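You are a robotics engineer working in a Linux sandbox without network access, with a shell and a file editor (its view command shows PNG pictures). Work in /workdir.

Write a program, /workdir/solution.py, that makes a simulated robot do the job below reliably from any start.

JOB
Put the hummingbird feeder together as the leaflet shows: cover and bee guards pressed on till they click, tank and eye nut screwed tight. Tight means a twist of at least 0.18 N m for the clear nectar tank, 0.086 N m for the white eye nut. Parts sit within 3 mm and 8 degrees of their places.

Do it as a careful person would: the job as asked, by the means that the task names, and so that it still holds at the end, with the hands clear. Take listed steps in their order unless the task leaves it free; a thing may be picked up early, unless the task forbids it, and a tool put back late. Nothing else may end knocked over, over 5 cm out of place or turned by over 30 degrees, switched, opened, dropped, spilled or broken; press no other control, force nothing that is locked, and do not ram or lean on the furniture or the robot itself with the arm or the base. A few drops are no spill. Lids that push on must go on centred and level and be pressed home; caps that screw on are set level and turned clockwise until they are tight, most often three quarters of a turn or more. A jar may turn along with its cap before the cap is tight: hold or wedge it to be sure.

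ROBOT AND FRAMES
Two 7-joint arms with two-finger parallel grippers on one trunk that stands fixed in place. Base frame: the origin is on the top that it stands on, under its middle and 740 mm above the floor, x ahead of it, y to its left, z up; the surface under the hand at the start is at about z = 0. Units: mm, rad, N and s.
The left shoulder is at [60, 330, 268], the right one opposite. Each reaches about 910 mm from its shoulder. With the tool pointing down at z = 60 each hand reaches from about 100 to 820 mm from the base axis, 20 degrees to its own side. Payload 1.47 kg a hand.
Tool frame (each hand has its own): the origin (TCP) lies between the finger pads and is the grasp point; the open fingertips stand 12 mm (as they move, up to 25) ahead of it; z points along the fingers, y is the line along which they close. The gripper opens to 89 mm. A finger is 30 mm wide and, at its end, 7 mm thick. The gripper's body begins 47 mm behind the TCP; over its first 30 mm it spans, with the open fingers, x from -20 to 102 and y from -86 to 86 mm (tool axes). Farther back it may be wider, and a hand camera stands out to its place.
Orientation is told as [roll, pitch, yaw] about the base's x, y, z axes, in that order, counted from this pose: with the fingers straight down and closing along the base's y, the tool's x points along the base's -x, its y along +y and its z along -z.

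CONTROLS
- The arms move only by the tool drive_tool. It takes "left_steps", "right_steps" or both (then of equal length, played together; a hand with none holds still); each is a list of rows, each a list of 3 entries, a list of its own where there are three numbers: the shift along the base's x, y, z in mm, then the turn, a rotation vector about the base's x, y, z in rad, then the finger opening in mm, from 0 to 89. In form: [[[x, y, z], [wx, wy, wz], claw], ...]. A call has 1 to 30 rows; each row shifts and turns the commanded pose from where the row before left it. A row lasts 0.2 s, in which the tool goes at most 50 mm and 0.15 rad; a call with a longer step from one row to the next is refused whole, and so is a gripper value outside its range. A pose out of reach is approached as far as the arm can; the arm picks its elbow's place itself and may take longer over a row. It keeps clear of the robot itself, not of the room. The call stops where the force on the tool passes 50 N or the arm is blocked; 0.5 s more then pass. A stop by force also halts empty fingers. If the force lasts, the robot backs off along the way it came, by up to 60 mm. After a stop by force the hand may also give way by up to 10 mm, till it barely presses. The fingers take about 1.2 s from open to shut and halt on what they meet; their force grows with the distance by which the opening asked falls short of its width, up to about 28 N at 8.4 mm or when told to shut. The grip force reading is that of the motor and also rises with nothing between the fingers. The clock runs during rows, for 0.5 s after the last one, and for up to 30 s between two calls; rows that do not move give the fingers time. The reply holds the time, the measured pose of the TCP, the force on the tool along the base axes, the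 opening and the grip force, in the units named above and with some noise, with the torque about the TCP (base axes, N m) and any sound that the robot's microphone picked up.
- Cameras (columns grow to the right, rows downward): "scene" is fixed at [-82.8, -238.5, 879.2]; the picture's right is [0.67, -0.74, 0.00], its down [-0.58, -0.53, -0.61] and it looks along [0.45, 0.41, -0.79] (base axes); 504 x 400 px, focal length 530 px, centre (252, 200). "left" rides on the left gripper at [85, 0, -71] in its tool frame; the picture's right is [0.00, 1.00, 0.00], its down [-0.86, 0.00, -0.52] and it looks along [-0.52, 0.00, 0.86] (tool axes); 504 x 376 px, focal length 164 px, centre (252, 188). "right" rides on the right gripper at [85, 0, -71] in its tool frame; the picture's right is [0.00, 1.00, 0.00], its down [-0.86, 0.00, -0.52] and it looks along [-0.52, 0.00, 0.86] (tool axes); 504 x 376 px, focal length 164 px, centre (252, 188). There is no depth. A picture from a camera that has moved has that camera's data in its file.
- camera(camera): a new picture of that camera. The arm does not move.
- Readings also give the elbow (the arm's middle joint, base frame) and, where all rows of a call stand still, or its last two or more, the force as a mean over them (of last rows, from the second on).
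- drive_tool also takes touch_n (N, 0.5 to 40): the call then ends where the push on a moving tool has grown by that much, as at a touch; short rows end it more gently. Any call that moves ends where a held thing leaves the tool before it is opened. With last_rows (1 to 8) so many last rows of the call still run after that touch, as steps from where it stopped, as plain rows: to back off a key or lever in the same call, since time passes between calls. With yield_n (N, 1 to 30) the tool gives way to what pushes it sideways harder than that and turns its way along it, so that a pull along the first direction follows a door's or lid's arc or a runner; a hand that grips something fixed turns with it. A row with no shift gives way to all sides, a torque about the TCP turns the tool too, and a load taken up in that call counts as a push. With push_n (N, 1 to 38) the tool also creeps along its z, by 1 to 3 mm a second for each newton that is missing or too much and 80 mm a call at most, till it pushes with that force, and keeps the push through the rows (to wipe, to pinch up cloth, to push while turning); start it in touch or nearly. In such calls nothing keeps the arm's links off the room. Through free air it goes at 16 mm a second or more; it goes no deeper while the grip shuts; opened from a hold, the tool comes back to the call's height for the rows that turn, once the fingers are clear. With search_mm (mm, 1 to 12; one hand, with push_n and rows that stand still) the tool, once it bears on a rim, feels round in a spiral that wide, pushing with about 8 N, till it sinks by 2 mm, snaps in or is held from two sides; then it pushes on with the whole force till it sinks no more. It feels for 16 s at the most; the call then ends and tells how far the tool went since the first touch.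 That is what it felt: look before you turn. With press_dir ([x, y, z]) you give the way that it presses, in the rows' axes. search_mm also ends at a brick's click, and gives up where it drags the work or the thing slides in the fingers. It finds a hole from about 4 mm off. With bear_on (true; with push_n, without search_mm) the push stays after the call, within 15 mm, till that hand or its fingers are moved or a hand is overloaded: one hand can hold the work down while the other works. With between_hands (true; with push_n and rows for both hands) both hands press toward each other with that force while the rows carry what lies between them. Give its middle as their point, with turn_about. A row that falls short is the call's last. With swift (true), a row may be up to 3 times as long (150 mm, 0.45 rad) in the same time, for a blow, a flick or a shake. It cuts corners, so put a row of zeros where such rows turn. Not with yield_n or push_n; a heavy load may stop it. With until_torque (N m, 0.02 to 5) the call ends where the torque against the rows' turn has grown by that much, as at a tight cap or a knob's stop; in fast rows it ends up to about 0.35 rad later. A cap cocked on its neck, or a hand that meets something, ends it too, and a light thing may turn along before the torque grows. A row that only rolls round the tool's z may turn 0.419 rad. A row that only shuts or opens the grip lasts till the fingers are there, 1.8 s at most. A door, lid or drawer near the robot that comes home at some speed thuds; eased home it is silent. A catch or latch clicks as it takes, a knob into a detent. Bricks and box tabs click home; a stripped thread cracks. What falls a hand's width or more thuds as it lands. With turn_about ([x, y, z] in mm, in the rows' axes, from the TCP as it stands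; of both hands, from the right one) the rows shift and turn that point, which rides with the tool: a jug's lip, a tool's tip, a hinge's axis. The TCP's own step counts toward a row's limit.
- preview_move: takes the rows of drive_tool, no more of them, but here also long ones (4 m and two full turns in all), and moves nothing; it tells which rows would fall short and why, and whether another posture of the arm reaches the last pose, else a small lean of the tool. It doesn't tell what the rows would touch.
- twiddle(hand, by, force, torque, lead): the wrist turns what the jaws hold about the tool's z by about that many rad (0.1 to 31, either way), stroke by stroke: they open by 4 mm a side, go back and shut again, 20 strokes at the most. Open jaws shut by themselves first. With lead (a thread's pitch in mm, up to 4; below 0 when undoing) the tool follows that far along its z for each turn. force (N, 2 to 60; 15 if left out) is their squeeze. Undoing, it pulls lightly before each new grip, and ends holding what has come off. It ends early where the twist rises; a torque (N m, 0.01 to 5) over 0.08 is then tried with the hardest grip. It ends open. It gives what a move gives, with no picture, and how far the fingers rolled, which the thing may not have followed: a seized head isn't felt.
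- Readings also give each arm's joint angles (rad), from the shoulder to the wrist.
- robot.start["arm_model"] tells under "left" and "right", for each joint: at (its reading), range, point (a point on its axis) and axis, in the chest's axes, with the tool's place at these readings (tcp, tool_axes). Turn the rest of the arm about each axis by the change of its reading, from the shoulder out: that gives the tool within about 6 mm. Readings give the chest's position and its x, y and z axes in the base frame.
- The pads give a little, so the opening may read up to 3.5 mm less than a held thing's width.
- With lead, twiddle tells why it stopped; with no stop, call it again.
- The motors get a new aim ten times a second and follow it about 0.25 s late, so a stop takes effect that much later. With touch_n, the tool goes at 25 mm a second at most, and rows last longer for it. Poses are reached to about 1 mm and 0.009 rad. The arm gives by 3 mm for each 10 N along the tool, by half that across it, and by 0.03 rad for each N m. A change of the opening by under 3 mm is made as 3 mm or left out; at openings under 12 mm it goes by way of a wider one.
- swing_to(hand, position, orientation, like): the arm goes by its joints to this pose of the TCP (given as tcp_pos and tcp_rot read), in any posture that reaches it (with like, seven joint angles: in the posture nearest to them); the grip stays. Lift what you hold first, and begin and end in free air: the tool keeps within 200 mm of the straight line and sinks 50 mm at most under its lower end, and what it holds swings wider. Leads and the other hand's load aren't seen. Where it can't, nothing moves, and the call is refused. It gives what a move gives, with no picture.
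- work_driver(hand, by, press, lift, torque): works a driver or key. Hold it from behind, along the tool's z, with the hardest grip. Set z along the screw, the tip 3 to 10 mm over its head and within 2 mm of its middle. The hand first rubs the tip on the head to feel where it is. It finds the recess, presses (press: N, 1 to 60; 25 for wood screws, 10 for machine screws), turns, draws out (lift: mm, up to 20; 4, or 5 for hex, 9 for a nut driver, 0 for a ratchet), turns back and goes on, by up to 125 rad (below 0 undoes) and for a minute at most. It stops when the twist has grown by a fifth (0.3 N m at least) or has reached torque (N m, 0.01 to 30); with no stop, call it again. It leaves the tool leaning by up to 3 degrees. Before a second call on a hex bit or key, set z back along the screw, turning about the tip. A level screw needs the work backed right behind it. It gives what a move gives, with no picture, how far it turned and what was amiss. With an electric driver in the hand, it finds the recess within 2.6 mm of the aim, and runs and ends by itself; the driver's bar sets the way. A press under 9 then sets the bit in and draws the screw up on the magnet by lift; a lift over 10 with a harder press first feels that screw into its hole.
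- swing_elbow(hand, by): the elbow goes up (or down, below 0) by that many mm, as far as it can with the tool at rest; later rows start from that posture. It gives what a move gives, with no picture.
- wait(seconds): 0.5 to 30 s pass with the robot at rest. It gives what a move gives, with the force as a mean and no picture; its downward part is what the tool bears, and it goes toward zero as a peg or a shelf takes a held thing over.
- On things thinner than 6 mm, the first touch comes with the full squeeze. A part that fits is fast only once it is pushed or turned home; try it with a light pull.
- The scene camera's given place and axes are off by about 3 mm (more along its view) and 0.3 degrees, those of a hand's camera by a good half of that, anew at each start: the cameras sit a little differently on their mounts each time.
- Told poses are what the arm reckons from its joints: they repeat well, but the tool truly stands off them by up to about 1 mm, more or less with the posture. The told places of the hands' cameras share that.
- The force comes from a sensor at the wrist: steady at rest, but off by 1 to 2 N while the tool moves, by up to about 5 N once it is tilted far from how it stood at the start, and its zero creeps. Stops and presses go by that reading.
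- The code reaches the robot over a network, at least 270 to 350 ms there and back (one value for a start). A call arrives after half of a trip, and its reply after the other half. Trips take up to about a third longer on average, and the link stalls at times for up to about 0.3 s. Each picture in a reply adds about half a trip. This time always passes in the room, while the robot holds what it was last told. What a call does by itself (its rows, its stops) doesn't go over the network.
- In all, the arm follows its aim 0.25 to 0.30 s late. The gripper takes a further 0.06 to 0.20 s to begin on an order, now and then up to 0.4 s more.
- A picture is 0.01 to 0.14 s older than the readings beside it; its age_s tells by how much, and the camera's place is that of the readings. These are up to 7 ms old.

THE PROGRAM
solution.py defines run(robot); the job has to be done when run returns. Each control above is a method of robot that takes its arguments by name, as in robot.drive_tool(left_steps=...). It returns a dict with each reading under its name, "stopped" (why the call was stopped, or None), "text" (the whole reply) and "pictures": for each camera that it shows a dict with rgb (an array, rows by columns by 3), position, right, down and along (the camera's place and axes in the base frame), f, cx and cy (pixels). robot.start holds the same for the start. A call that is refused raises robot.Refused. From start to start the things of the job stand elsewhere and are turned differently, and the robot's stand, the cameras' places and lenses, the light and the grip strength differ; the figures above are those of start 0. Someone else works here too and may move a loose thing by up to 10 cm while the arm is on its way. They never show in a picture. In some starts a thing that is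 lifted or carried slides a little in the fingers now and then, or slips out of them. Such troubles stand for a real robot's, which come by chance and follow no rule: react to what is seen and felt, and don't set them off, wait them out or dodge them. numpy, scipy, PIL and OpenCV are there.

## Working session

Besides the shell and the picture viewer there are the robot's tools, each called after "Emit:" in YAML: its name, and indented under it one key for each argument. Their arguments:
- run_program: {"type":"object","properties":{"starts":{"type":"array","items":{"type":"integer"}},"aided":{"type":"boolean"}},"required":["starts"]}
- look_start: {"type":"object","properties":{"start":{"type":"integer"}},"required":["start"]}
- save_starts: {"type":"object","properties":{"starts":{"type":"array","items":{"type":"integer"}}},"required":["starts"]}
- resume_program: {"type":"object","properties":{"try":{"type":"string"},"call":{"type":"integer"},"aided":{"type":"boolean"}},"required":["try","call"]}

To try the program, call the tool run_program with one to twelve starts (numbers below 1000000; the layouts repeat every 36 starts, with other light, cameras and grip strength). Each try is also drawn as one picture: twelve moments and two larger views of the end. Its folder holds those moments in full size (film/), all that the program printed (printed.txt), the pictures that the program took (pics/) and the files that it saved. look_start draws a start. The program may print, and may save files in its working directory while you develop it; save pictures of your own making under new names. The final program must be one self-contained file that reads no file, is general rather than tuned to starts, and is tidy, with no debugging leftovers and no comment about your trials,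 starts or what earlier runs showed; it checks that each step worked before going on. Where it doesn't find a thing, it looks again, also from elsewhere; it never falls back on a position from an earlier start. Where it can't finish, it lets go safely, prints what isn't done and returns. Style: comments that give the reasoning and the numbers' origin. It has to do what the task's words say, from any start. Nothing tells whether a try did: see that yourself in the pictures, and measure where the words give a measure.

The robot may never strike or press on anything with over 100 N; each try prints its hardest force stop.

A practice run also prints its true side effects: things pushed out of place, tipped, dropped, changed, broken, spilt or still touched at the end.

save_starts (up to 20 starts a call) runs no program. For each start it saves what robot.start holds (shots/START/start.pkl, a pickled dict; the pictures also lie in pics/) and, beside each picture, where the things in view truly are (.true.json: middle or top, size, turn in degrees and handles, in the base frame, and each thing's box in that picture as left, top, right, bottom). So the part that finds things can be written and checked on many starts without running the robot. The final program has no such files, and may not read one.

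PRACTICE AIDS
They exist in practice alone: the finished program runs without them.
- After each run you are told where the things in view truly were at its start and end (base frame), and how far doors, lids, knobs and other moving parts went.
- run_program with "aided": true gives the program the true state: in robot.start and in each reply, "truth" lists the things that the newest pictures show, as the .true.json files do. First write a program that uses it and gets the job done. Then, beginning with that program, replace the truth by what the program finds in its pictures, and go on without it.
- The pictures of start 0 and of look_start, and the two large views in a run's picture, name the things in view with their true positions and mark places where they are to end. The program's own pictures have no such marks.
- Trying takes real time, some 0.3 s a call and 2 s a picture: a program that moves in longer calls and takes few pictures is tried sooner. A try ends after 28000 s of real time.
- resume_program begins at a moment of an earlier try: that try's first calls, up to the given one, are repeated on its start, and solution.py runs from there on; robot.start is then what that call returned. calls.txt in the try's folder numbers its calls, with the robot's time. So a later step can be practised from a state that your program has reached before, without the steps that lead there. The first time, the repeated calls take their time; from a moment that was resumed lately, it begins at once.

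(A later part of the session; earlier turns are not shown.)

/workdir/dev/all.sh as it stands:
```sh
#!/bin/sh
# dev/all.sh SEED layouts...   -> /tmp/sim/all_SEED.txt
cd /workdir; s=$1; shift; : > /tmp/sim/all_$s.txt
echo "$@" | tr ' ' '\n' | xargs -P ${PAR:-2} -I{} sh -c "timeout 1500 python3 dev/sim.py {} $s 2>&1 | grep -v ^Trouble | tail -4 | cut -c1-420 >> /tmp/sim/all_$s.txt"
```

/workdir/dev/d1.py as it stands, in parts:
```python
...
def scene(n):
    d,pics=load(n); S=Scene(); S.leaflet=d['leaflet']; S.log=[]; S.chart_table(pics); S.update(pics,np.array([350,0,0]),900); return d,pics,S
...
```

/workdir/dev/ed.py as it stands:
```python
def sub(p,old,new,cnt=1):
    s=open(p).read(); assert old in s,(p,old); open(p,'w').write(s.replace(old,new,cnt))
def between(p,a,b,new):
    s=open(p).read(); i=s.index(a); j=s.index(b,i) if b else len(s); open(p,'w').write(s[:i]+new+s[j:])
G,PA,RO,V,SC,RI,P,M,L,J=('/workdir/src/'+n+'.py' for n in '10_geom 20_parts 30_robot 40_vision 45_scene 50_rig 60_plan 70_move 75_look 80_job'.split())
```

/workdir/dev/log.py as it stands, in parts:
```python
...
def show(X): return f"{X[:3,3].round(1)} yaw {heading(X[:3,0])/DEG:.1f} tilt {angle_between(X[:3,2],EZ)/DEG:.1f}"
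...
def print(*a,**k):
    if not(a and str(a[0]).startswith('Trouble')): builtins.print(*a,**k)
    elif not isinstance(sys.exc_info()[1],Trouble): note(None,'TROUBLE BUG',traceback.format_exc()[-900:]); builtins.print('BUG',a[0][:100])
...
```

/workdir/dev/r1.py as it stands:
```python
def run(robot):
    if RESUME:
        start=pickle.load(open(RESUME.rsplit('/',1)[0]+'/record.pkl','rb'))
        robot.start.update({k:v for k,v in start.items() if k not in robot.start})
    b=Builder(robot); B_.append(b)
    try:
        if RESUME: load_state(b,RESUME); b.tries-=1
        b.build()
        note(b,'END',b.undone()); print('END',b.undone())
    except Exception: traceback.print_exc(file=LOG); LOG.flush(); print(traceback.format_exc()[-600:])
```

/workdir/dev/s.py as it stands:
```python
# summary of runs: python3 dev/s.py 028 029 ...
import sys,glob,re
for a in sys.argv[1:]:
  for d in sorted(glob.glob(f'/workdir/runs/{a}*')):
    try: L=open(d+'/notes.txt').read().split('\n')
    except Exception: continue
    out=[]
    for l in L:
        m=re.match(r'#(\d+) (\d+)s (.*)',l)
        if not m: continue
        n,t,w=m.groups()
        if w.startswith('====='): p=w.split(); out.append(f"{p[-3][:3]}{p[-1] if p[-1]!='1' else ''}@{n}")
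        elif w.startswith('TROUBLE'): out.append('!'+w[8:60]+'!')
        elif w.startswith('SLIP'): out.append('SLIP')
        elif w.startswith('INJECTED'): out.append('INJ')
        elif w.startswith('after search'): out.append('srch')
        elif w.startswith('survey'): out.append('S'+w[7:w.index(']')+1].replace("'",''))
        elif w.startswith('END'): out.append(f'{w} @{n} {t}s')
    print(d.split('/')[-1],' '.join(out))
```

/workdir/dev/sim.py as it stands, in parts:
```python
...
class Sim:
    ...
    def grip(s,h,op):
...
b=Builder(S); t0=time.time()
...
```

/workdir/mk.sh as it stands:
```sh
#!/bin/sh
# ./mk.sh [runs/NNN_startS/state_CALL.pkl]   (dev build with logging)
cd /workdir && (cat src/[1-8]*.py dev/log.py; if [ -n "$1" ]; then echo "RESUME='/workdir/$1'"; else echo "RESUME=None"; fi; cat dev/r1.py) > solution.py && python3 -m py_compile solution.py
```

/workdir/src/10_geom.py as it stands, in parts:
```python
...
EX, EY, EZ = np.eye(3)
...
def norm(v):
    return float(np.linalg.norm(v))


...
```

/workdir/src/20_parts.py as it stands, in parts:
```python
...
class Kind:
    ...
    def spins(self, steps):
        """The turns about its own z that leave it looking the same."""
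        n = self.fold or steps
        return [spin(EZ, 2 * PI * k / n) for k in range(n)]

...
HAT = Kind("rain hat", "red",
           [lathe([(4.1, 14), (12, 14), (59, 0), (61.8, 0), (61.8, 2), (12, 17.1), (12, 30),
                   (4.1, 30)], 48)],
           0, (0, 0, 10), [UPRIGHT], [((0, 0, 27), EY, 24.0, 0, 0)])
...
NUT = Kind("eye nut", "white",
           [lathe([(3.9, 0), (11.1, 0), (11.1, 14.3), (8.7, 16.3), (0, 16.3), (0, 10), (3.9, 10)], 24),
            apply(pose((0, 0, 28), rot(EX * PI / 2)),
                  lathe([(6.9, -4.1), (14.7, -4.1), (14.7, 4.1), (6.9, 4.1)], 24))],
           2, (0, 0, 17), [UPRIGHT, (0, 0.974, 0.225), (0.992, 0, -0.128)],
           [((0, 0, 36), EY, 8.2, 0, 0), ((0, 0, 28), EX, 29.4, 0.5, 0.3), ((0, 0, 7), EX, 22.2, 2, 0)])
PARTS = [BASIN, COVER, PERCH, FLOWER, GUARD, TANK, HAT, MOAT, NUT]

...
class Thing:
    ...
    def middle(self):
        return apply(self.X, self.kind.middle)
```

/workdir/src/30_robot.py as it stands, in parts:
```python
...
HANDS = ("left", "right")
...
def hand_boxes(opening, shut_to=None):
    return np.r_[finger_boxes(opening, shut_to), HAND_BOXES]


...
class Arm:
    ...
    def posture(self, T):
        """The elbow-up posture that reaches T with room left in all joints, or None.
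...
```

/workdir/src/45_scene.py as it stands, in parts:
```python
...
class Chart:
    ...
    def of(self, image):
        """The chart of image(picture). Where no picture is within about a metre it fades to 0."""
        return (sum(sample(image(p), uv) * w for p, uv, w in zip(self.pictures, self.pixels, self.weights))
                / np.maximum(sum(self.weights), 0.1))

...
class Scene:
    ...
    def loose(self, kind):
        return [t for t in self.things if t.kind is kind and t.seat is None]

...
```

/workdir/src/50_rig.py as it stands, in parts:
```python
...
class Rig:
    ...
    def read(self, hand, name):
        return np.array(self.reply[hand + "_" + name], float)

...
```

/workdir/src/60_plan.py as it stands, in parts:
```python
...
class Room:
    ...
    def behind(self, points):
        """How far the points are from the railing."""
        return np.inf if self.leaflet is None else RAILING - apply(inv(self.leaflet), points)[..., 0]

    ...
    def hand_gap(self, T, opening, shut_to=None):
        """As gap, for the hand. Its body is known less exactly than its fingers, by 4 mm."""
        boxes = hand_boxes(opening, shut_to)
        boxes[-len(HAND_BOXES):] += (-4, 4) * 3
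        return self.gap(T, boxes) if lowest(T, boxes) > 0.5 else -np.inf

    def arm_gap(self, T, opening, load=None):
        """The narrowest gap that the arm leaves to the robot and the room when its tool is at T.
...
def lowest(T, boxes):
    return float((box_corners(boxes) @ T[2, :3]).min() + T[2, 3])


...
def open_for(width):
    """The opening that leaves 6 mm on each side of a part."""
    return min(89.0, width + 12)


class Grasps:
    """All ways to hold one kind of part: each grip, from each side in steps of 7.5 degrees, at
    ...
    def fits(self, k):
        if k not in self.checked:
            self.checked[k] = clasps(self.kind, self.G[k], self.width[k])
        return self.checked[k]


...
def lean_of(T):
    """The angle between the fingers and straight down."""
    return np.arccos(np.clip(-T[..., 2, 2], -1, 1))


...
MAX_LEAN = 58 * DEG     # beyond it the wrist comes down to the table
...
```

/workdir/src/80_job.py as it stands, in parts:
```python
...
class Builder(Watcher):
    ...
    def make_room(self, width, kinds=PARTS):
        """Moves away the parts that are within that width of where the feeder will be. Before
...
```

```bash
cd /workdir && cat > /tmp/e.py <<'E'
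exec(open('dev/ed.py').read())
sub(PA,"[((0, 0, 36), EY, 8.2, 0, 0), ((0, 0, 28), EX, 29.4, 0.5, 0.3), ((0, 0, 7), EX, 22.2, 2, 0)])","[((0, 0, 36), EY, 8.2, 0, 0), ((0, 0, 28), EX, 29.4, 0.5, 0.3),\n            ((0, 0, 7), EX, 22.2, 2, 0), ((0, 0, 21.35), EZ, 42.7, 0, 3.0)])")
E
python3 /tmp/e.py; time timeout 570 dev/all.sh 11 24; cat /tmp/sim/all_11.txt; grep -n "plan eye nut" /tmp/sim/24_11/notes.txt | head -12 | cut -c1-200; timeout 300 python3 dev/lies.py nut
```

```text
24 11 FAILED eye nut 609 calls 107s aside 2 | [] ['there is no way to take the eye nut', 'there is no way to take the eye nut', 'there is no way to take the eye nut', 'there is no way to take the eye nut', 'there is no way to take the eye nut', 'there is no way to take the eye nut', 'there is no way to take the eye nut', 'there is no way to take the eye nut']
114:#540 52s plan eye nut [ 175.3 -376.    14.1] yaw 160.2 tilt 103.0 None
115:#548 56s plan eye nut [ 175.3 -376.    14.1] yaw 160.2 tilt 103.0 None
118:#548 58s plan eye nut [ 175.3 -376.    14.1] yaw 160.2 tilt 103.0 None
119:#554 61s plan eye nut [ 175.3 -376.    14.1] yaw 160.2 tilt 103.0 None
122:#554 64s plan eye nut [ 175.3 -376.    14.1] yaw 160.2 tilt 103.0 None
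123:#560 67s plan eye nut [ 175.3 -376.    14.1] yaw 160.2 tilt 103.0 None
126:#560 70s plan eye nut [ 175.3 -376.    14.1] yaw 160.2 tilt 103.0 None
127:#567 73s plan eye nut [ 175.3 -376.    14.1] yaw 160.2 tilt 103.0 None
130:#567 76s plan eye nut [ 175.3 -376.    14.1] yaw 160.2 tilt 103.0 None
131:#574 79s plan eye nut [ 175.3 -376.    14.1] yaw 160.2 tilt 103.0 None
134:#574 81s plan eye nut [ 175.3 -376.    14.1] yaw 160.2 tilt 103.0 None
135:#580 85s plan eye nut [ 175.3 -376.    14.1] yaw 160.2 tilt 103.0 None
eye nut 0 (172, 61) l0.4/w8/0>0 seat
eye nut 0 (450, -450) r0.5/w8/0>0 seat
eye nut 0 (600, 100) l0.4/w8/0>0 seat
eye nut 1 (172, 61) r4.7/w29/28>58 [0] l0.4/w8/0>0 seat
eye nut 1 (450, -450) r5.0/w29/28>58 [0] l0.4/w8/0>0 seat
eye nut 1 (600, 100) l9.9/w22/2>2 [1] r4.5/w29/36>58 [0] l0.4/w8/0>0 seat
eye nut 2 (172, 61) l1.9/w8/15>58 [0] l0.4/w8/0>0 seat
eye nut 2 (450, -450) r2.1/w8/30>52 [0] l0.4/w8/0>0 seat
eye nut 2 (600, 100) r1.8/w8/45>38 [0] l0.4/w8/0>0 seat
real	1m48.374s
user	1m46.675s
sys	0m0.347s
```

```bash
cd /workdir && cat dev/lies.py | cut -c1-200; cat > /tmp/x.py <<'E'
t=b.scene.loose(NUT)[0]; print(show(t.X),t.middle,t.X[:3,2])
print([(u.kind.name,u.middle.round()) for u in b.scene.things if norm(u.middle-t.middle)<200], 'behind',b.room('right').behind(t.middle))
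g=Grasps.of(NUT); import collections
for hand in HANDS:
  room=b.room(hand,t); C=collections.Counter()
  for S_ in NUT.spins(24):
    for k in range(len(g.G)):
        T=t.X@S_@g.G[k]; w=g.width[k]
        if lean_of(T)>MAX_LEAN or lowest(T,hand_boxes(open_for(w),w))<.5 or not g.fits(k): continue
        r='posture' if room.arm.posture(T) is None else 'hand' if room.hand_gap(T,open_for(w),w)<1 else 'arm' if room.arm_gap(T,open_for(w))<3 else 'ok'
        C[float(w),r]+=1
  print(hand,sorted(C.items()))
E
X="exec(open('/tmp/x.py').read())" NB=1 python3 dev/sim.py 24 11
```

```text
# from every way of lying, how many regrasps to the seat?
exec(open('/workdir/dev/rec.py').read())
START=pickle.load(open('/workdir/shots/12/start.pkl','rb'))
for step in STEPS[1:]:
  k=step.kind
  if sys.argv[1:] and k.name.split()[-1] not in sys.argv[1:]: continue
  for li,d in enumerate(k.lies):
    for xy,yaw in (((172,61),0),((450,-450),2),((600,100),4)):
        b=Builder(types.SimpleNamespace(start=START)); b.scene.table=Table(np.eye(4),np.array([-50,-700]),np.array([800,700])); b.calibrated=set(HANDS)
        b.feeder=Thing(BOWL,pose((346,-153,16))); t=Thing(k,k.lying(d,yaw,xy)); b.scene.things=[b.feeder,t]; out=[]
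        for n in range(6):
            b.tries=n+1; p=b.plan_for(t,step)
            if not p: out.append('NONE'); break
            out.append(f"{p.hand[0]}{p.cost:.1f}/w{p.width:.0f}/{lean_of(p.pick)/DEG:.0f}>{lean_of(p.rest@p.G)/DEG:.0f}")
            if isinstance(p.goal,Seat): out.append('seat'); break
            dd=k.settle(-p.rest[2,:3]); R=rot(align(p.rest[:3,:3]@dd,-EZ))@p.rest[:3,:3]; m=apply(p.rest,k.middle)
            t.X=pose(np.r_[m[:2]-(R@k.middle)[:2],(k.hull@dd).max()],R); out.append(f'[{k.lie_of(t.X)[0]}]'); t.moved=True
        print(k.name,li,xy,' '.join(out),flush=True)
24 11 FAILED cover 44 calls 1s aside 1 | [] []
[ 175.3 -376.    14.1] yaw 160.2 tilt 103.0 [ 168.23 -395.61    9.28] [-0.33 -0.92 -0.23]
[('perch', array([ 250., -439.,    8.])), ('flower', array([ 341., -324.,    6.])), ('eye nut', array([ 168., -396.,    9.]))] behind 611.9823214252015
left [((22.2, 'hand'), 244), ((22.2, 'posture'), 284), ((29.4, 'hand'), 102), ((29.4, 'posture'), 216)]
right [((22.2, 'hand'), 38), ((22.2, 'posture'), 490), ((29.4, 'hand'), 10), ((29.4, 'posture'), 308)]
```

```bash
cd /workdir && sed -i 's/((0, 0, 21.35), EZ, 42.7, 0, 3.0)/((0, 0, 21.35), EZ, 42.7, 4, 3.0)/' src/20_parts.py && X="exec(open('/tmp/x.py').read()); print(fmt(b.plan_for(t,STEPS[-1]) if b.feeder else b.plan_aside(t)))" NB=1 python3 dev/sim.py 24 11
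```

```text
24 11 FAILED cover 44 calls 1s aside 1 | [] []
[ 175.3 -376.    14.1] yaw 160.2 tilt 103.0 [ 168.23 -395.61    9.28] [-0.33 -0.92 -0.23]
[('perch', array([ 250., -439.,    8.])), ('flower', array([ 341., -324.,    6.])), ('eye nut', array([ 168., -396.,    9.]))] behind 611.9823214252015
left [((22.2, 'hand'), 244), ((22.2, 'posture'), 284), ((29.4, 'hand'), 102), ((29.4, 'posture'), 216), ((42.7, 'hand'), 2), ((42.7, 'posture'), 86)]
right [((22.2, 'hand'), 38), ((22.2, 'posture'), 490), ((29.4, 'hand'), 10), ((29.4, 'posture'), 308), ((42.7, 'hand'), 2), ((42.7, 'ok'), 16), ((42.7, 'posture'), 70)]
right Spot cost 14.37 w 42.7 lean 54>34 to [ 287. -180.   20.]
```

```bash
cd /workdir && ./mk.sh
```

```text
(no output)
```

Emit:
run_program:
  starts: [22,23,24,25,26,27,28,29]

```text
start 22: the program ran to its end; ended at 1605 s after 920 calls; force stops 0; side effects: none; picture: runs/035_start22/film.png
truly, at the start (base frame, mm): feeder basin middle [230.0, 10.0, 12.0], turned -142.0 degrees; green perch middle [22.0, -147.0, 8.0], turned -27.0 degrees; white feeder flower middle [136.0, -241.0, 6.0], turned 23.0 degrees; green perch middle [322.0, -290.0, 8.0], turned 91.0 degrees; white feeder flower middle [366.0, -22.0, 6.0], turned -116.0 degrees; white feeder flower middle [434.0, -45.0, 6.0], turned 118.0 degrees; green perch middle [507.0, -398.0, 8.0], turned -92.0 degrees; white feeder flower middle [350.0, -238.0, 6.0], turned 19.0 degrees; red rain hat middle [449.0, 231.0, 15.0], turned -59.0 degrees; green ant moat middle [411.0, 511.0, 11.0], turned 12.0 degrees; feeder cover middle [255.0, 201.0, 16.0], turned -90.0 degrees; yellow bee guard middle [359.0, -364.0, 8.0], turned -57.0 degrees; yellow bee guard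 middle [321.0, -417.0, 8.0], turned 103.0 degrees; yellow bee guard middle [423.0, -304.0, 8.0], turned 71.0 degrees; clear nectar tank middle [192.0, 499.0, 27.0], turned 114.0 degrees; white eye nut middle [12.0, 100.0, 9.0], turned 13.0 degrees
truly, at the end (base frame, mm): feeder basin middle [236.0, 3.0, 12.0], turned 131.0 degrees; green perch middle [322.0, 31.0, 29.0], turned 19.0 degrees; white feeder flower middle [279.0, 17.0, 34.0], turned 162.0 degrees; green perch middle [208.0, 88.0, 29.0], turned 109.0 degrees; white feeder flower middle [250.0, -40.0, 34.0], turned 145.0 degrees; green perch middle [265.0, -83.0, 29.0], turned -71.0 degrees; white feeder flower middle [193.0, -11.0, 34.0], turned 55.0 degrees; green perch middle [151.0, -26.0, 29.0], turned -161.0 degrees; white feeder flower middle [223.0, 46.0, 34.0], turned -35.0 degrees; red rain hat middle [236.0, 3.0, 151.0], turned -175.0 degrees; green ant moat middle [236.0, 3.0, 177.0], turned -150.0 degrees; feeder cover middle [236.0, 3.0, 32.0], turned -161.0 degrees; yellow bee guard middle [251.0, -41.0, 47.0], turned -105.0 degrees; yellow bee guard middle [222.0, 46.0, 47.0], turned 72.0 degrees; yellow bee guard middle [193.0, -12.0, 47.0], turned -31.0 degrees; clear nectar tank middle [236.0, 3.0, 114.0], turned 138.0 degrees
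END []

start 23: the program ran to its end; ended at 1478 s after 867 calls; force stops 0; side effects: none; picture: runs/035_start23/film.png
truly, at the start (base frame, mm): feeder basin middle [373.0, -108.0, 12.0], turned 84.0 degrees; green perch middle [437.0, 58.0, 8.0], turned 88.0 degrees; white feeder flower middle [525.0, 109.0, 6.0], turned 108.0 degrees; green perch middle [370.0, -255.0, 8.0], turned -149.0 degrees; white feeder flower middle [207.0, 81.0, 6.0], turned 8.0 degrees; green perch middle [197.0, -306.0, 8.0], turned -44.0 degrees; white feeder flower middle [393.0, -311.0, 6.0], turned 88.0 degrees; green perch middle [153.0, -15.0, 8.0], turned 116.0 degrees; white feeder flower middle [298.0, -401.0, 6.0], turned 11.0 degrees; red rain hat middle [451.0, 263.0, 15.0], turned -99.0 degrees; feeder cover middle [275.0, 230.0, 16.0], turned -90.0 degrees; yellow bee guard middle [473.0, -142.0, 8.0], turned 90.0 degrees; yellow bee guard middle [516.0, -294.0, 8.0], turned 141.0 degrees; yellow bee guard middle [313.0, -274.0, 8.0], turned 170.0 degrees; clear nectar tank middle [305.0, 479.0, 27.0], turned 40.0 degrees; white eye nut middle [124.0, 181.0, 9.0], turned 99.0 degrees
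truly, at the end (base frame, mm): green perch middle [370.0, -18.0, 29.0], turned 97.0 degrees; white feeder flower middle [387.0, -154.0, 34.0], turned -11.0 degrees; green perch middle [391.0, -197.0, 29.0], turned -83.0 degrees; white feeder flower middle [427.0, -103.0, 34.0], turned -65.0 degrees; green perch middle [291.0, -118.0, 29.0], turned -173.0 degrees; white feeder flower middle [336.0, -112.0, 34.0], turned 43.0 degrees; green perch middle [470.0, -97.0, 29.0], turned 7.0 degrees; red rain hat middle [380.0, -107.0, 151.0], turned -167.0 degrees; green ant moat middle [381.0, -107.0, 177.0], turned 106.0 degrees; feeder cover middle [380.0, -107.0, 32.0], turned -173.0 degrees; clear nectar tank middle [380.0, -107.0, 114.0], turned -138.0 degrees; white eye nut middle [380.0, -107.0, 209.0], turned -6.0 degrees
END []

start 24: the program did not end by itself; ended at 944 s after 558 calls; force stops 0; side effects: none; picture: runs/035_start24/film.png
truly, at the start (base frame, mm): feeder basin middle [344.0, 88.0, 12.0], turned 91.0 degrees; green perch middle [456.0, 91.0, 8.0], turned -166.0 degrees; white feeder flower middle [314.0, -23.0, 6.0], turned 90.0 degrees; green perch middle [388.0, -147.0, 8.0], turned 151.0 degrees; white feeder flower middle [209.0, 78.0, 6.0], turned 95.0 degrees; green perch middle [250.0, -439.0, 8.0], turned -112.0 degrees; white feeder flower middle [592.0, -288.0, 6.0], turned 69.0 degrees; green perch middle [407.0, -440.0, 8.0], turned 15.0 degrees; white feeder flower middle [341.0, -324.0, 6.0], turned 41.0 degrees; red rain hat middle [497.0, 289.0, 15.0], turned -69.0 degrees; green ant moat middle [347.0, 420.0, 11.0], turned -155.0 degrees; feeder cover middle [236.0, 274.0, 16.0], turned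 -94.0 degrees; yellow bee guard middle [488.0, -207.0, 8.0], turned -6.0 degrees; yellow bee guard middle [193.0, -135.0, 8.0], turned 33.0 degrees; yellow bee guard middle [425.0, -67.0, 8.0], turned 107.0 degrees; yellow bee guard middle [515.0, -313.0, 8.0], turned -167.0 degrees
truly, at the end (base frame, mm): feeder basin middle [335.0, 91.0, 12.0], turned 88.0 degrees; green perch middle [262.0, 37.0, 29.0], turned -144.0 degrees; white feeder flower middle [372.0, 120.0, 34.0], turned 109.0 degrees; green perch middle [407.0, 145.0, 29.0], turned 36.0 degrees; white feeder flower middle [298.0, 66.0, 34.0], turned 71.0 degrees; green perch middle [388.0, 19.0, 29.0], turned -54.0 degrees; white feeder flower middle [309.0, 128.0, 34.0], turned -16.0 degrees; green perch middle [281.0, 164.0, 29.0], turned 126.0 degrees; white feeder flower middle [362.0, 56.0, 34.0], turned 90.0 degrees; red rain hat middle [497.0, 289.0, 15.0], turned -69.0 degrees; green ant moat middle [347.0, 420.0, 11.0], turned -155.0 degrees; feeder cover middle [335.0, 91.0, 32.0], turned -54.0 degrees; yellow bee guard middle [362.0, 54.0, 47.0], turned -6.0 degrees; yellow bee guard middle [307.0, 128.0, 47.0], turned 71.0 degrees; yellow bee guard middle [372.0, 119.0, 47.0], turned 122.0 degrees; yellow bee guard middle [227.0, -15.0, 8.0], turned -170.0 degrees

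start 25: the program ran to its end; ended at 1829 s after 1020 calls; force stops 0; side effects: none; picture: runs/035_start25/film.png
truly, at the start (base frame, mm): feeder basin middle [377.0, -97.0, 12.0], turned 21.0 degrees; green perch middle [381.0, -234.0, 8.0], turned -1.0 degrees; white feeder flower middle [181.0, -340.0, 6.0], turned -41.0 degrees; green perch middle [519.0, -18.0, 8.0], turned 9.0 degrees; white feeder flower middle [261.0, 7.0, 6.0], turned 74.0 degrees; green perch middle [198.0, -469.0, 8.0], turned 108.0 degrees; white feeder flower middle [195.0, -95.0, 6.0], turned -96.0 degrees; green perch middle [263.0, -450.0, 8.0], turned 161.0 degrees; white feeder flower middle [407.0, -343.0, 6.0], turned 68.0 degrees; red rain hat middle [487.0, 240.0, 15.0], turned -2.0 degrees; green ant moat middle [227.0, 361.0, 11.0], turned -84.0 degrees; feeder cover middle [304.0, 187.0, 16.0], turned -89.0 degrees; yellow bee guard middle [536.0, -134.0, 8.0], turned -148.0 degrees; yellow bee guard middle [560.0, -343.0, 8.0], turned -51.0 degrees; yellow bee guard middle [116.0, -208.0, 8.0], turned -74.0 degrees; yellow bee guard middle [481.0, -263.0, 8.0], turned -140.0 degrees
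truly, at the end (base frame, mm): green perch middle [466.0, -83.0, 29.0], turned 9.0 degrees; white feeder flower middle [369.0, -52.0, 34.0], turned -119.0 degrees; green perch middle [288.0, -109.0, 29.0], turned -171.0 degrees; white feeder flower middle [333.0, -103.0, 34.0], turned -30.0 degrees; green perch middle [391.0, -185.0, 29.0], turned -81.0 degrees; white feeder flower middle [422.0, -90.0, 34.0], turned -136.0 degrees; green perch middle [364.0, -7.0, 29.0], turned 99.0 degrees; white feeder flower middle [385.0, -142.0, 34.0], turned -9.0 degrees; red rain hat middle [377.0, -96.0, 151.0], turned -55.0 degrees; green ant moat middle [377.0, -96.0, 177.0], turned -160.0 degrees; feeder cover middle [377.0, -96.0, 32.0], turned -171.0 degrees; yellow bee guard middle [423.0, -89.0, 47.0], turned 59.0 degrees; yellow bee guard middle [370.0, -50.0, 47.0], turned 11.0 degrees; yellow bee guard middle [384.0, -141.0, 47.0], turned 8.0 degrees; yellow bee guard middle [332.0, -103.0, 47.0], turned -166.0 degrees; clear nectar tank middle [377.0, -96.0, 114.0], turned 118.0 degrees
END []

start 26: the program ran to its end; ended at 1942 s after 1124 calls; force stops 0; side effects: none; picture: runs/035_start26/film.png
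truly, at the start (base frame, mm): feeder basin middle [459.0, -57.0, 12.0], turned -92.0 degrees; green perch middle [179.0, -365.0, 8.0], turned 43.0 degrees; white feeder flower middle [322.0, -19.0, 6.0], turned 7.0 degrees; green perch middle [509.0, -286.0, 8.0], turned -55.0 degrees; white feeder flower middle [313.0, -104.0, 6.0], turned 173.0 degrees; green perch middle [476.0, -191.0, 8.0], turned 102.0 degrees; white feeder flower middle [570.0, -410.0, 6.0], turned -156.0 degrees; green perch middle [373.0, -416.0, 8.0], turned 118.0 degrees; white feeder flower middle [361.0, -335.0, 6.0], turned -170.0 degrees; red rain hat middle [375.0, 176.0, 15.0], turned -117.0 degrees; green ant moat middle [520.0, 241.0, 11.0], turned 43.0 degrees; feeder cover middle [158.0, 125.0, 16.0], turned -174.0 degrees; yellow bee guard middle [356.0, -186.0, 8.0], turned 66.0 degrees; yellow bee guard middle [329.0, -490.0, 8.0], turned -112.0 degrees; yellow bee guard middle [143.0, -116.0, 8.0], turned 122.0 degrees; yellow bee guard middle [190.0, -280.0, 8.0], turned 67.0 degrees
truly, at the end (base frame, mm): feeder basin middle [466.0, -63.0, 12.0], turned -131.0 degrees; green perch middle [503.0, -145.0, 29.0], turned -66.0 degrees; white feeder flower middle [425.0, -82.0, 34.0], turned -13.0 degrees; green perch middle [429.0, 19.0, 29.0], turned 114.0 degrees; white feeder flower middle [485.0, -103.0, 34.0], turned 77.0 degrees; green perch middle [548.0, -26.0, 29.0], turned 24.0 degrees; white feeder flower middle [446.0, -20.0, 34.0], turned 117.0 degrees; green perch middle [384.0, -100.0, 29.0], turned -156.0 degrees; white feeder flower middle [507.0, -45.0, 34.0], turned -119.0 degrees; red rain hat middle [466.0, -62.0, 151.0], turned -153.0 degrees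; green ant moat middle [466.0, -62.0, 177.0], turned -4.0 degrees; feeder cover middle [466.0, -63.0, 32.0], turned 114.0 degrees; yellow bee guard middle [508.0, -44.0, 47.0], turned 40.0 degrees; yellow bee guard middle [424.0, -82.0, 47.0], turned -69.0 degrees; yellow bee guard middle [447.0, -21.0, 47.0], turned 124.0 degrees; yellow bee guard middle [485.0, -105.0, 47.0], turned -20.0 degrees
END []

start 27: the program ran to its end; ended at 1666 s after 878 calls; force stops 0; side effects: none; picture: runs/035_start27/film.png
truly, at the start (base frame, mm): feeder basin middle [176.0, 35.0, 12.0], turned 110.0 degrees; green perch middle [348.0, -434.0, 8.0], turned -93.0 degrees; white feeder flower middle [336.0, -154.0, 6.0], turned -31.0 degrees; green perch middle [360.0, -84.0, 8.0], turned -134.0 degrees; white feeder flower middle [369.0, -302.0, 6.0], turned -115.0 degrees; green perch middle [204.0, -157.0, 13.0], turned 79.0 degrees; white feeder flower middle [479.0, -426.0, 6.0], turned -164.0 degrees; green perch middle [452.0, -66.0, 8.0], turned 64.0 degrees; red rain hat middle [484.0, 260.0, 15.0], turned -92.0 degrees; green ant moat middle [148.0, 489.0, 11.0], turned 16.0 degrees; feeder cover middle [303.0, 249.0, 16.0], turned 177.0 degrees; yellow bee guard middle [392.0, 46.0, 8.0], turned 92.0 degrees; yellow bee guard middle [393.0, -19.0, 8.0], turned -24.0 degrees; yellow bee guard middle [320.0, 105.0, 8.0], turned -67.0 degrees; yellow bee guard middle [482.0, -15.0, 8.0], turned -25.0 degrees; clear nectar tank middle [625.0, 395.0, 27.0], turned -65.0 degrees
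truly, at the end (base frame, mm): feeder basin middle [181.0, 36.0, 12.0], turned 27.0 degrees; green perch middle [170.0, 126.0, 29.0], turned 97.0 degrees; white feeder flower middle [135.0, 29.0, 34.0], turned -97.0 degrees; green perch middle [92.0, 25.0, 29.0], turned -173.0 degrees; green perch middle [271.0, 47.0, 29.0], turned 7.0 degrees; green perch middle [193.0, -53.0, 29.0], turned -83.0 degrees; red rain hat middle [181.0, 36.0, 151.0], turned -175.0 degrees; green ant moat middle [182.0, 36.0, 177.0], turned -154.0 degrees; feeder cover middle [181.0, 36.0, 32.0], turned 97.0 degrees; clear nectar tank middle [181.0, 36.0, 114.0], turned -34.0 degrees; white eye nut middle [181.0, 36.0, 209.0], turned -16.0 degrees
END []

start 28: the program ran to its end; ended at 1508 s after 893 calls; force stops 0; side effects: none; picture: runs/035_start28/film.png
truly, at the start (base frame, mm): feeder basin middle [370.0, 316.0, 12.0], turned 14.0 degrees; green perch middle [93.0, -97.0, 8.0], turned -47.0 degrees; white feeder flower middle [369.0, 153.0, 6.0], turned 18.0 degrees; green perch middle [237.0, 169.0, 8.0], turned -100.0 degrees; white feeder flower middle [152.0, 125.0, 6.0], turned 90.0 degrees; green perch middle [447.0, 20.0, 8.0], turned 172.0 degrees; white feeder flower middle [429.0, 109.0, 6.0], turned -49.0 degrees; green perch middle [349.0, 13.0, 8.0], turned 9.0 degrees; white feeder flower middle [382.0, -56.0, 6.0], turned -100.0 degrees; red rain hat middle [511.0, 488.0, 15.0], turned 12.0 degrees; green ant moat middle [283.0, 463.0, 11.0], turned -126.0 degrees; feeder cover middle [80.0, 486.0, 16.0], turned -85.0 degrees; yellow bee guard middle [313.0, -134.0, 8.0], turned 80.0 degrees; yellow bee guard middle [600.0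, -147.0, 8.0], turned 54.0 degrees; yellow bee guard middle [394.0, -167.0, 8.0], turned -133.0 degrees; yellow bee guard middle [195.0, 81.0, 8.0], turned 48.0 degrees
truly, at the end (base frame, mm): green perch middle [351.0, 400.0, 29.0], turned 106.0 degrees; green perch middle [399.0, 226.0, 29.0], turned -74.0 degrees; green perch middle [461.0, 337.0, 29.0], turned 16.0 degrees; white feeder flower middle [329.0, 301.0, 34.0], turned -165.0 degrees; green perch middle [288.0, 289.0, 29.0], turned -164.0 degrees; white feeder flower middle [420.0, 324.0, 34.0], turned -57.0 degrees; red rain hat middle [375.0, 313.0, 151.0], turned -62.0 degrees; green ant moat middle [375.0, 313.0, 177.0], turned 131.0 degrees; feeder cover middle [375.0, 313.0, 32.0], turned 106.0 degrees; white eye nut middle [375.0, 313.0, 209.0], turned 83.0 degrees; honey biscuit box middle [315.0, -875.0, 20.0], turned 0.0 degrees; drying block middle [440.0, 625.0, 11.0], turned -90.0 degrees; guava sweet box middle [180.0, -875.0, 17.0], turned 0.0 degrees
END []

start 29: the program ran to its end; ended at 1582 s after 937 calls; force stops 0; side effects: none; picture: runs/035_start29/film.png
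truly, at the start (base frame, mm): feeder basin middle [186.0, 30.0, 12.0], turned 66.0 degrees; green perch middle [476.0, 104.0, 8.0], turned 112.0 degrees; white feeder flower middle [486.0, -206.0, 6.0], turned -150.0 degrees; green perch middle [356.0, -413.0, 8.0], turned 81.0 degrees; white feeder flower middle [370.0, -291.0, 6.0], turned 11.0 degrees; green perch middle [386.0, -167.0, 8.0], turned -4.0 degrees; white feeder flower middle [568.0, -283.0, 6.0], turned 45.0 degrees; green perch middle [398.0, -103.0, 8.0], turned -52.0 degrees; white feeder flower middle [520.0, -378.0, 6.0], turned 110.0 degrees; red rain hat middle [541.0, 314.0, 15.0], turned 11.0 degrees; green ant moat middle [351.0, 508.0, 11.0], turned 81.0 degrees; feeder cover middle [305.0, 241.0, 16.0], turned 29.0 degrees; yellow bee guard middle [464.0, -5.0, 8.0], turned -175.0 degrees; yellow bee guard middle [137.0, -230.0, 8.0], turned -86.0 degrees; yellow bee guard middle [122.0, -104.0, 8.0], turned 2.0 degrees; yellow bee guard middle [351.0, 31.0, 8.0], turned 63.0 degrees
truly, at the end (base frame, mm): feeder basin middle [193.0, 27.0, 12.0], turned -47.0 degrees; green perch middle [110.0, -8.0, 29.0], turned -158.0 degrees; white feeder flower middle [176.0, 70.0, 34.0], turned 112.0 degrees; green perch middle [159.0, 110.0, 29.0], turned 112.0 degrees; white feeder flower middle [211.0, -17.0, 34.0], turned -67.0 degrees; green perch middle [277.0, 60.0, 29.0], turned 22.0 degrees; white feeder flower middle [234.0, 44.0, 34.0], turned 167.0 degrees; green perch middle [227.0, -57.0, 29.0], turned -68.0 degrees; white feeder flower middle [150.0, 10.0, 34.0], turned 135.0 degrees; red rain hat middle [193.0, 26.0, 151.0], turned -134.0 degrees; green ant moat middle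 [193.0, 27.0, 177.0], turned -92.0 degrees; feeder cover middle [193.0, 27.0, 32.0], turned -68.0 degrees; yellow bee guard middle [151.0, 9.0, 47.0], turned 46.0 degrees; yellow bee guard middle [236.0, 44.0, 47.0], turned 17.0 degrees; yellow bee guard middle [176.0, 69.0, 47.0], turned -166.0 degrees; yellow bee guard middle [210.0, -16.0, 47.0], turned -46.0 degrees
END []
```

```bash
cd /workdir && python3 dev/s.py 035 | cut -c1-700; ls runs/035_start24 | head -20; tail -8 runs/035_start24/notes.txt | cut -c1-220; tail -5 runs/035_start24/log.txt | cut -c1-260; cat runs/035_start24/printed.txt | tail -20; tail -3 runs/035_start24/calls.txt | cut -c1-300
```

```text
035_start22 S[] cov@54 per@103 per@157 per@191 per2@219 per@252 flo@280 flo@310 flo@336 flo@373 gua@401 srch gua@437 gua@480 gua@515 tan@548 tan2@586 hat@652 moa@685 nut@719 nut2@749 nut3@784 END [] @920 1752s
035_start23 S[] cov@46 per@121 per@170 per@201 per@233 flo@270 flo@298 flo@325 flo@356 gua@390 gua@433 gua@462 gua@504 tan@550 tan2@579 hat@643 moa@683 srch nut@717 nut2@740 END [] @867 1793s
035_start24 S[] cov@50 per@99 per@132 per@166 per@202 flo@231 flo@257 srch flo@288 flo@314 srch gua@348 gua@377 gua@430 srch gua@480 !the bee guard did not click! gua2@553
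035_start25 S[] cov@43 per@94 per@124 per@155 srch per@210 per2@236 flo@270 flo@295 flo@327 flo@357 flo2@381 gua@415 srch gua@447 srch gua@476 !the left hand can't get at the bee guard! gua2@507 !the bee guard has slipped out! gua3@532 gua4@556 srch gua@606 S[] !the bee guard has slipped out! gua2@663 gua3@693 tan@723 tan2@751 hat@810 moa@840 nut@872 nut2@902 END [] @1020 2063s
035_start26 S[] cov@46 per@100 per@133 per@165 per@200 flo@231 flo@264 flo@295 flo@321 srch gua@352 gua@394 gua@459 gua@504 tan@539 SLIP tan2@609 hat@677 moa@708 nut@740 nut2@773 nut3@812 nut4@847 END [] @1124 2659s
035_start27 S[] cov@44 per@97 SLIP per2@133 per@168 per@196 per@226 flo@259 srch flo@292 flo@342 srch flo@372 gua@400 gua@441 gua@469 srch gua@497 tan@539 tan2@569 tan3@599 hat@664 moa@696 nut@728 nut2@754 END [] @878 1930s
035_start28 S[] cov@44 per@101 per@135 per@167 per@201 flo@229 flo@260 flo@287 flo@313 S[] srch gua@384 gua@423 gua@464 srch gua@493 tan@527 SLIP tan2@614 hat@687 moa@715 nut@749 END [] @893 1645s
035_start29 S[] cov@46 per@97 per@129 per@161 per@193 flo@222 flo@256 flo@288 flo@317 gua@349 gua@399 gua@442 gua@517 tan@560 tan2@584 hat@643 moa@674 nut@702 nut2@733 END [] @937 1897s
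calls.txt
film
film.png
log.txt
notes.txt
pics
printed.txt
record.pkl
solution.py
state_132.pkl
state_166.pkl
state_202.pkl
state_231.pkl
state_257.pkl
state_288.pkl
state_314.pkl
state_348.pkl
state_377.pkl
state_430.pkl
state_480.pkl
#547 850s press 33 [ 1.2  2.2 -4.2] [ 0.5 -1.2 31.6] []
#548 853s press 38 [ 1.1  2.2 -4.3] [ 1.5 -1.1 36.5] []
#549 857s press 42 [ 1.1  2.1 -4.3] [ 0.5 -0.1 41.7] []
#550 861s press 45 [ 1.   1.9 -4.3] [ 2.4  5.4 40.4] []
#551 865s press 48 [ 1.   1.7 -4.3] [ 2.5  2.5 47.6] []
#553 874s TROUBLE the bee guard did not click
#553 874s ===== bee guard try 2
#553 877s plan bee guard [307.8  55.8  41.7] yaw -124.3 tilt 0.3 right Seat cost 0.86 w 16.0 lean 0>0 to [308.  56.  39.]
554 pre r 
555 dri r 4  p [259.7, -15.2, 112.0] r [-0.    0.01 -2.17] F [0.6, -0.5, 0.0] Tz -0.01 op 88.8 sw -5 q7 -0.073 
556 cam r 
557 dri r 2  p [307.5, 56.1, 112.4] r [ 0.01  0.   -2.17] F [0.6, -0.6, -0.2] Tz -0.01 op 88.8 sw 5 q7 0.129 
558 cam r 
556 942.1 s camera
557 943.6 s drive_tool
558 943.9 s camera
```

```bash
cd /workdir && sed -n '/^#480/,$p' runs/035_start24/notes.txt | cut -c1-200; sed -n '/^#480/,$p' runs/035_start24/log.txt | grep -v "^#" | cut -c1-230 | sed -n 1,60p; dmesg 2>/dev/null | tail -3; free -m
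```

```text
#480 662s feeder covered basin [343.   85.8  16. ] yaw -49.1 tilt 0.0 0.82 turn 0.00 0.82 [343.   85.8  16. ] yaw -49.1 tilt 0.0
#480 663s seated bee guard [-0.49  0.43  0.84] 7.91 0.97 0.70
#480 663s ===== bee guard try 1
#480 663s plan bee guard [ 515.1 -313.8    0.1] yaw 3.1 tilt 0.4 right Seat cost 1.05 w 16.0 lean 0>0 to [308.  56.  39.]
#487 673s inspect bee guard True [ 515.  -313.6    0. ] yaw 0.9 tilt 0.4 (0.89, 1.0, 2) 19
#487 673s plan bee guard [ 515.  -313.6    0. ] yaw 0.9 tilt 0.4 right Seat cost 0.85 w 16.0 lean 0>0 to [308.  56.  39.]
#498 688s held bee guard [0.79 0.08 4.21] [ 0.01 -0.51 -0.02] moved 4.60 found 0.07 0.10
#498 688s feeder covered basin [342.7  85.7  16. ] yaw -49.2 tilt 0.0 0.93 turn 0.00 0.93 [342.7  85.7  16. ] yaw -49.2 tilt 0.0
#504 700s touch bee guard [0.26 0.55 2.85]
#505 709s press 15 [ 1.1  1.7 -0.3] [-1.1 -3.8 13.8] []
#506 719s press 22 [ 1.1  1.7 -0.3] [-0.8 -2.1 20.2] []
#514 749s press 15 [ 1.1  2.4 -4.7] [-0.8 -2.3 13.8] []
#515 753s press 22 [ 1.1  2.5 -4.8] [-0.4 -3.1 21. ] []
#516 757s press 28 [ 1.2  2.5 -4.8] [-1.8 -2.6 28.2] []
#517 761s press 33 [ 1.1  2.5 -4.8] [ 0.9 -1.2 31.6] []
#518 764s press 38 [ 1.1  2.4 -4.9] [-0.2 -0.4 36.6] []
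#519 768s press 42 [ 1.1  2.3 -4.9] [ 1.4  1.3 39. ] []
#520 772s press 45 [ 1.   2.1 -4.9] [ 1.   3.2 44. ] []
#521 777s press 48 [ 0.9  1.9 -4.9] [ 3.1  4.7 45.4] []
#528 793s press 15 [ 1.5  2.1 -4.7] [-1.4 -3.3 16.4] []
#529 797s press 22 [ 1.5  2.1 -4.8] [-0.4 -3.  20.9] []
#530 801s press 28 [ 1.5  2.2 -4.8] [-0.1 -3.3 27.8] []
#531 806s press 33 [ 1.5  2.1 -4.8] [ 0.7 -1.  31.6] []
#532 810s press 38 [ 1.4  2.1 -4.9] [ 0.9 -2.2 38.9] []
#533 814s press 42 [ 1.3  2.  -4.9] [ 2.8  2.5 38. ] []
#534 817s press 45 [ 1.2  1.8 -4.9] [ 3.   3.4 41.3] []
#535 822s press 48 [ 1.1  1.6 -4.9] [ 2.7  2.9 47.1] []
#544 839s press 15 [ 1.2  2.1 -4.1] [-0.5 -4.4 14.6] []
#545 843s press 22 [ 1.2  2.2 -4.1] [-0.5 -3.  20.6] []
#546 847s press 28 [ 1.2  2.3 -4.2] [ 0.  -3.5 27.8] []
#547 850s press 33 [ 1.2  2.2 -4.2] [ 0.5 -1.2 31.6] []
#548 853s press 38 [ 1.1  2.2 -4.3] [ 1.5 -1.1 36.5] []
#549 857s press 42 [ 1.1  2.1 -4.3] [ 0.5 -0.1 41.7] []
#550 861s press 45 [ 1.   1.9 -4.3] [ 2.4  5.4 40.4] []
#551 865s press 48 [ 1.   1.7 -4.3] [ 2.5  2.5 47.6] []
#553 874s TROUBLE the bee guard did not click
#553 874s ===== bee guard try 2
#553 877s plan bee guard [307.8  55.8  41.7] yaw -124.3 tilt 0.3 right Seat cost 0.86 w 16.0 lean 0>0 to [308.  56.  39.]
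481 pre l 
482 dri l 27  p [262.2, 676.2, 350.0] r [-0.    0.01 -2.1 ] F [0.2, 0.5, 0.3] Tz -0.01 op 88.8 sw -10 q7 0.115 
483 pre r 
484 dri r 21  p [429.8, -316.9, 70.5] r [ 0.01 -0.01 -3.09] F [0.7, -0.6, -0.2] Tz -0.01 op 88.3 sw 0 q7 -0.009 
485 cam r 
486 dri r 2  p [514.1, -314.0, 70.5] r [ 0.01  0.01 -3.09] F [0.8, -0.4, -0.3] Tz -0.01 op 88.3 sw 1 q7 0.023 
487 cam r 
488 dri r 1  p [514.1, -314.0, 70.5] r [ 0.01  0.01 -3.09] F [0.9, -0.4, -0.3] Tz -0.01 op 27.6 sw 1 q7 0.023 
489 dri r 1  p [514.7, -313.4, 46.8] r [ 0.01 -0.   -3.13] F [0.6, -0.6, -0.5] Tz -0.01 op 27.6 sw 2 q7 0.073 
490 pre r 
491 dri r 5 {'touch_n': 5} p [515.4, -313.4, 28.9] r [ 0.01  0.   -3.12] F [1.0, -0.4, -0.4] Tz 0.0 op 27.6 sw 2 q7 0.08 
492 dri r 1  p [515.4, -313.4, 28.6] r [ 0.01  0.   -3.12] F [0.5, -0.5, -0.1] Tz -0.01 op 15.1 sw 2 q7 0.079 
493 dri r 3  p [514.8, -313.4, 51.2] r [ 0.01  0.   -3.12] F [0.8, -0.4, -0.5] Tz -0.02 op 15.1 sw 2 q7 0.068 
494 pre r 
495 dri r 15  p [296.9, 15.3, 111.5] r [ 0.    0.   -2.17] F [0.8, -0.7, -0.3] Tz -0.01 op 12.0 sw 0 q7 0.009 
496 cam r 
497 dri r 2  p [342.0, 85.7, 111.7] r [ 0.    0.   -2.16] F [0.8, -0.5, -0.4] Tz -0.01 op 12.0 sw 9 q7 0.145 
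498 cam r 
499 dri r 2  p [307.5, 55.8, 83.5] r [ 0.    0.   -2.17] F [0.7, -0.8, -0.6] Tz -0.01 op 12.0 sw 7 q7 0.162 
500 dri r 1  p [307.6, 55.9, 82.8] r [-0.   -0.   -2.17] F [1.0, -0.4, -0.4] Tz -0.02 op 12.0 sw 7 q7 0.161 
501 dri r 1  p [309.2, 56.8, 82.6] r [ 0.    0.01 -2.17] F [0.7, -0.5, -0.4] Tz 0.0 op 12.0 sw 7 q7 0.166 
502 dri r 1  p [307.9, 55.3, 82.6] r [-0.   -0.   -2.16] F [0.8, -0.2, -0.5] Tz -0.02 op 12.0 sw 7 q7 0.15 
503 dri r 1  p [307.7, 55.7, 82.6] r [-0.   -0.   -2.17] F [0.7, -0.3, -0.5] Tz -0.01 op 12.0 sw 7 q7 0.159 
504 dri r 17 {'touch_n': 7} p [308.4, 56.5, 70.6] r [ 0.    0.   -2.17] F [1.4, -0.3, 0.4] Tz -0.01 op 12.0 sw 8 q7 0.188 ['stopped in row 12 (right hand): touch']
505 dri r 5 {'push_n': 15} p [309.5, 58.2, 70.3] r [ 0.    0.01 -2.17] F [-1.1, -3.8, 13.8] Tz -0.01 op 12.0 sw 8 q7 0.194 
506 dri r 5 {'push_n': 22} p [309.5, 58.2, 70.3] r [ 0.    0.02 -2.17] F [-0.8, -2.1, 20.2] Tz -0.02 op 12.0 sw 8 q7 0.194 
507 dri r 6 {'push_n': 3} p [307.9, 56.1, 70.3] r [ 0.    0.   -2.17] F [-0.4, -2.0, 4.7] Tz -0.01 op 12.0 sw 8 q7 0.187 
508 dri r 1  p [308.3, 56.2, 71.2] r [ 0.    0.   -2.17] F [1.8, -0.4, 2.0] Tz -0.01 op 28.3 sw 8 q7 0.185 
509 dri r 2  p [307.9, 55.9, 85.8] r [ 0.    0.   -2.17] F [0.8, -0.3, -0.4] Tz -0.02 op 28.1 sw 7 q7 0.159 
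510 dri r 1  p [308.8, 55.9, 93.5] r [ 0.    0.   -2.17] F [0.8, -0.4, -0.4] Tz -0.01 op 28.1 sw 6 q7 0.147 
511 dri r 1  p [308.7, 55.9, 93.3] r [ 0.    0.   -2.17] F [0.7, -0.4, -0.3] Tz -0.01 op 0.0 sw 6 q7 0.147 
512 dri r 1  p [307.6, 56.1, 94.1] r [-0.   -0.01 -2.17] F [0.7, -0.5, -0.4] Tz -0.01 op 0.0 sw 6 q7 0.141 
513 dri r 17 {'touch_n': 5} p [308.2, 55.8, 68.1] r [ 0.    0.   -2.17] F [0.9, -0.3, 0.0] Tz -0.01 op 0.0 sw 8 q7 0.188 
514 dri r 5 {'push_n': 15} p [309.3, 58.2, 63.4] r [-0.    0.01 -2.17] F [-0.8, -2.3, 13.8] Tz 0.02 op 0.0 sw 8 q7 0.194 
515 dri r 5 {'push_n': 22} p [309.3, 58.3, 63.3] r [-0.    0.01 -2.17] F [-0.4, -3.1, 21.0] Tz 0.03 op 0.0 sw 8 q7 0.194 
516 dri r 5 {'push_n': 28} p [309.4, 58.3, 63.3] r [-0.01  0.02 -2.17] F [-1.8, -2.6, 28.2] Tz 0.0 op 0.0 sw 8 q7 0.19 
517 dri r 5 {'push_n': 33} p [309.3, 58.3, 63.3] r [-0.01  0.03 -2.17] F [0.9, -1.2, 31.6] Tz 0.02 op 0.0 sw 8 q7 0.192 
518 dri r 5 {'push_n': 38} p [309.3, 58.2, 63.2] r [-0.01  0.03 -2.17] F [-0.2, -0.4, 36.6] Tz -0.01 op 0.0 sw 8 q7 0.188 
519 dri r 4  p [309.3, 58.1, 63.2] r [-0.01  0.04 -2.17] F [1.4, 1.3, 39.0] Tz -0.01 op 0.0 sw 8 q7 0.188 
520 dri r 4  p [309.2, 57.9, 63.2] r [-0.01  0.04 -2.17] F [1.0, 3.2, 44.0] Tz -0.04 op 0.0 sw 8 q7 0.187 
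521 dri r 4  p [309.1, 57.7, 63.2] r [-0.01  0.05 -2.17] F [3.1, 4.7, 45.4] Tz -0.06 op 0.0 sw 8 q7 0.187 
522 dri r 6 {'push_n': 3} p [308.0, 56.3, 63.4] r [ 0.    0.   -2.17] F [0.4, -1.8, 3.1] Tz 0.0 op 0.0 sw 8 q7 0.197 
523 dri r 3  p [308.2, 56.6, 81.9] r [ 0.    0.   -2.17] F [0.6, -0.3, -0.4] Tz -0.02 op 0.0 sw 7 q7 0.166 
524 dri r 1  p [308.0, 55.9, 94.0] r [ 0.    0.   -2.17] F [0.7, -0.6, -0.4] Tz -0.01 op 0.0 sw 6 q7 0.145 
525 dri r 1  p [307.8, 56.0, 93.8] r [ 0.    0.   -2.17] F [0.9, -0.4, -0.4] Tz -0.01 op 0.0 sw 6 q7 0.147 
526 dri r 1  p [307.8, 56.0, 93.8] r [ 0.    0.   -2.17] F [0.8, -0.4, 0.0] Tz -0.01 op 0.0 sw 6 q7 0.147 
527 dri r 17 {'touch_n': 5} p [308.0, 55.9, 68.0] r [ 0.    0.   -2.17] F [0.7, -0.2, -0.1] Tz -0.01 op 0.0 sw 8 q7 0.188 
528 dri r 5 {'push_n': 15} p [309.5, 58.0, 63.3] r [-0.    0.01 -2.17] F [-1.4, -3.3, 16.4] Tz 0.02 op 0.0 sw 8 q7 0.194 
529 dri r 5 {'push_n': 22} p [309.5, 58.0, 63.2] r [-0.    0.01 -2.17] F [-0.4, -3.0, 20.9] Tz 0.03 op 0.0 sw 8 q7 0.192 
530 dri r 5 {'push_n': 28} p [309.5, 58.1, 63.2] r [-0.01  0.02 -2.17] F [-0.1, -3.3, 27.8] Tz 0.03 op 0.0 sw 8 q7 0.192 
531 dri r 5 {'push_n': 33} p [309.5, 58.0, 63.2] r [-0.01  0.03 -2.17] F [0.7, -1.0, 31.6] Tz 0.01 op 0.0 sw 8 q7 0.19 
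532 dri r 5 {'push_n': 38} p [309.4, 58.0, 63.1] r [-0.01  0.03 -2.17] F [0.9, -2.2, 38.9] Tz 0.0 op 0.0 sw 8 q7 0.19 
533 dri r 4  p [309.3, 57.9, 63.1] r [-0.01  0.04 -2.17] F [2.8, 2.5, 38.0] Tz -0.02 op 0.0 sw 8 q7 0.19 
534 dri r 4  p [309.2, 57.7, 63.1] r [-0.01  0.04 -2.17] F [3.0, 3.4, 41.3] Tz -0.04 op 0.0 sw 8 q7 0.19 
535 dri r 4  p [309.1, 57.5, 63.1] r [-0.01  0.05 -2.17] F [2.7, 2.9, 47.1] Tz -0.04 op 0.0 sw 7 q7 0.188 
536 dri r 6 {'push_n': 3} p [308.3, 56.4, 63.5] r [ 0.    0.   -2.17] F [-0.1, -1.6, 3.0] Tz 0.0 op 0.0 sw 8 q7 0.199 
537 dri r 3  p [307.9, 56.4, 82.0] r [ 0.    0.   -2.17] F [0.6, -0.3, -0.2] Tz -0.01 op 0.0 sw 7 q7 0.169 
538 dri r 1  p [307.6, 56.5, 93.5] r [ 0.    0.   -2.17] F [0.5, -0.3, -0.4] Tz -0.01 op 0.0 sw 6 q7 0.152 
539 dri r 1  p [307.8, 56.5, 93.4] r [ 0.    0.   -2.17] F [0.7, -0.4, -0.3] Tz -0.01 op 0.0 sw 6 q7 0.152 
540 dri r 1  p [308.0, 55.3, 94.4] r [ 0.    0.   -2.17] F [0.6, -0.5, -0.1] Tz -0.01 op 0.0 sw 6 q7 0.147 
               total        used        free      shared  buff/cache   available
Mem:            3984         303        3752          13         105        3681
Swap:              0           0           0
```

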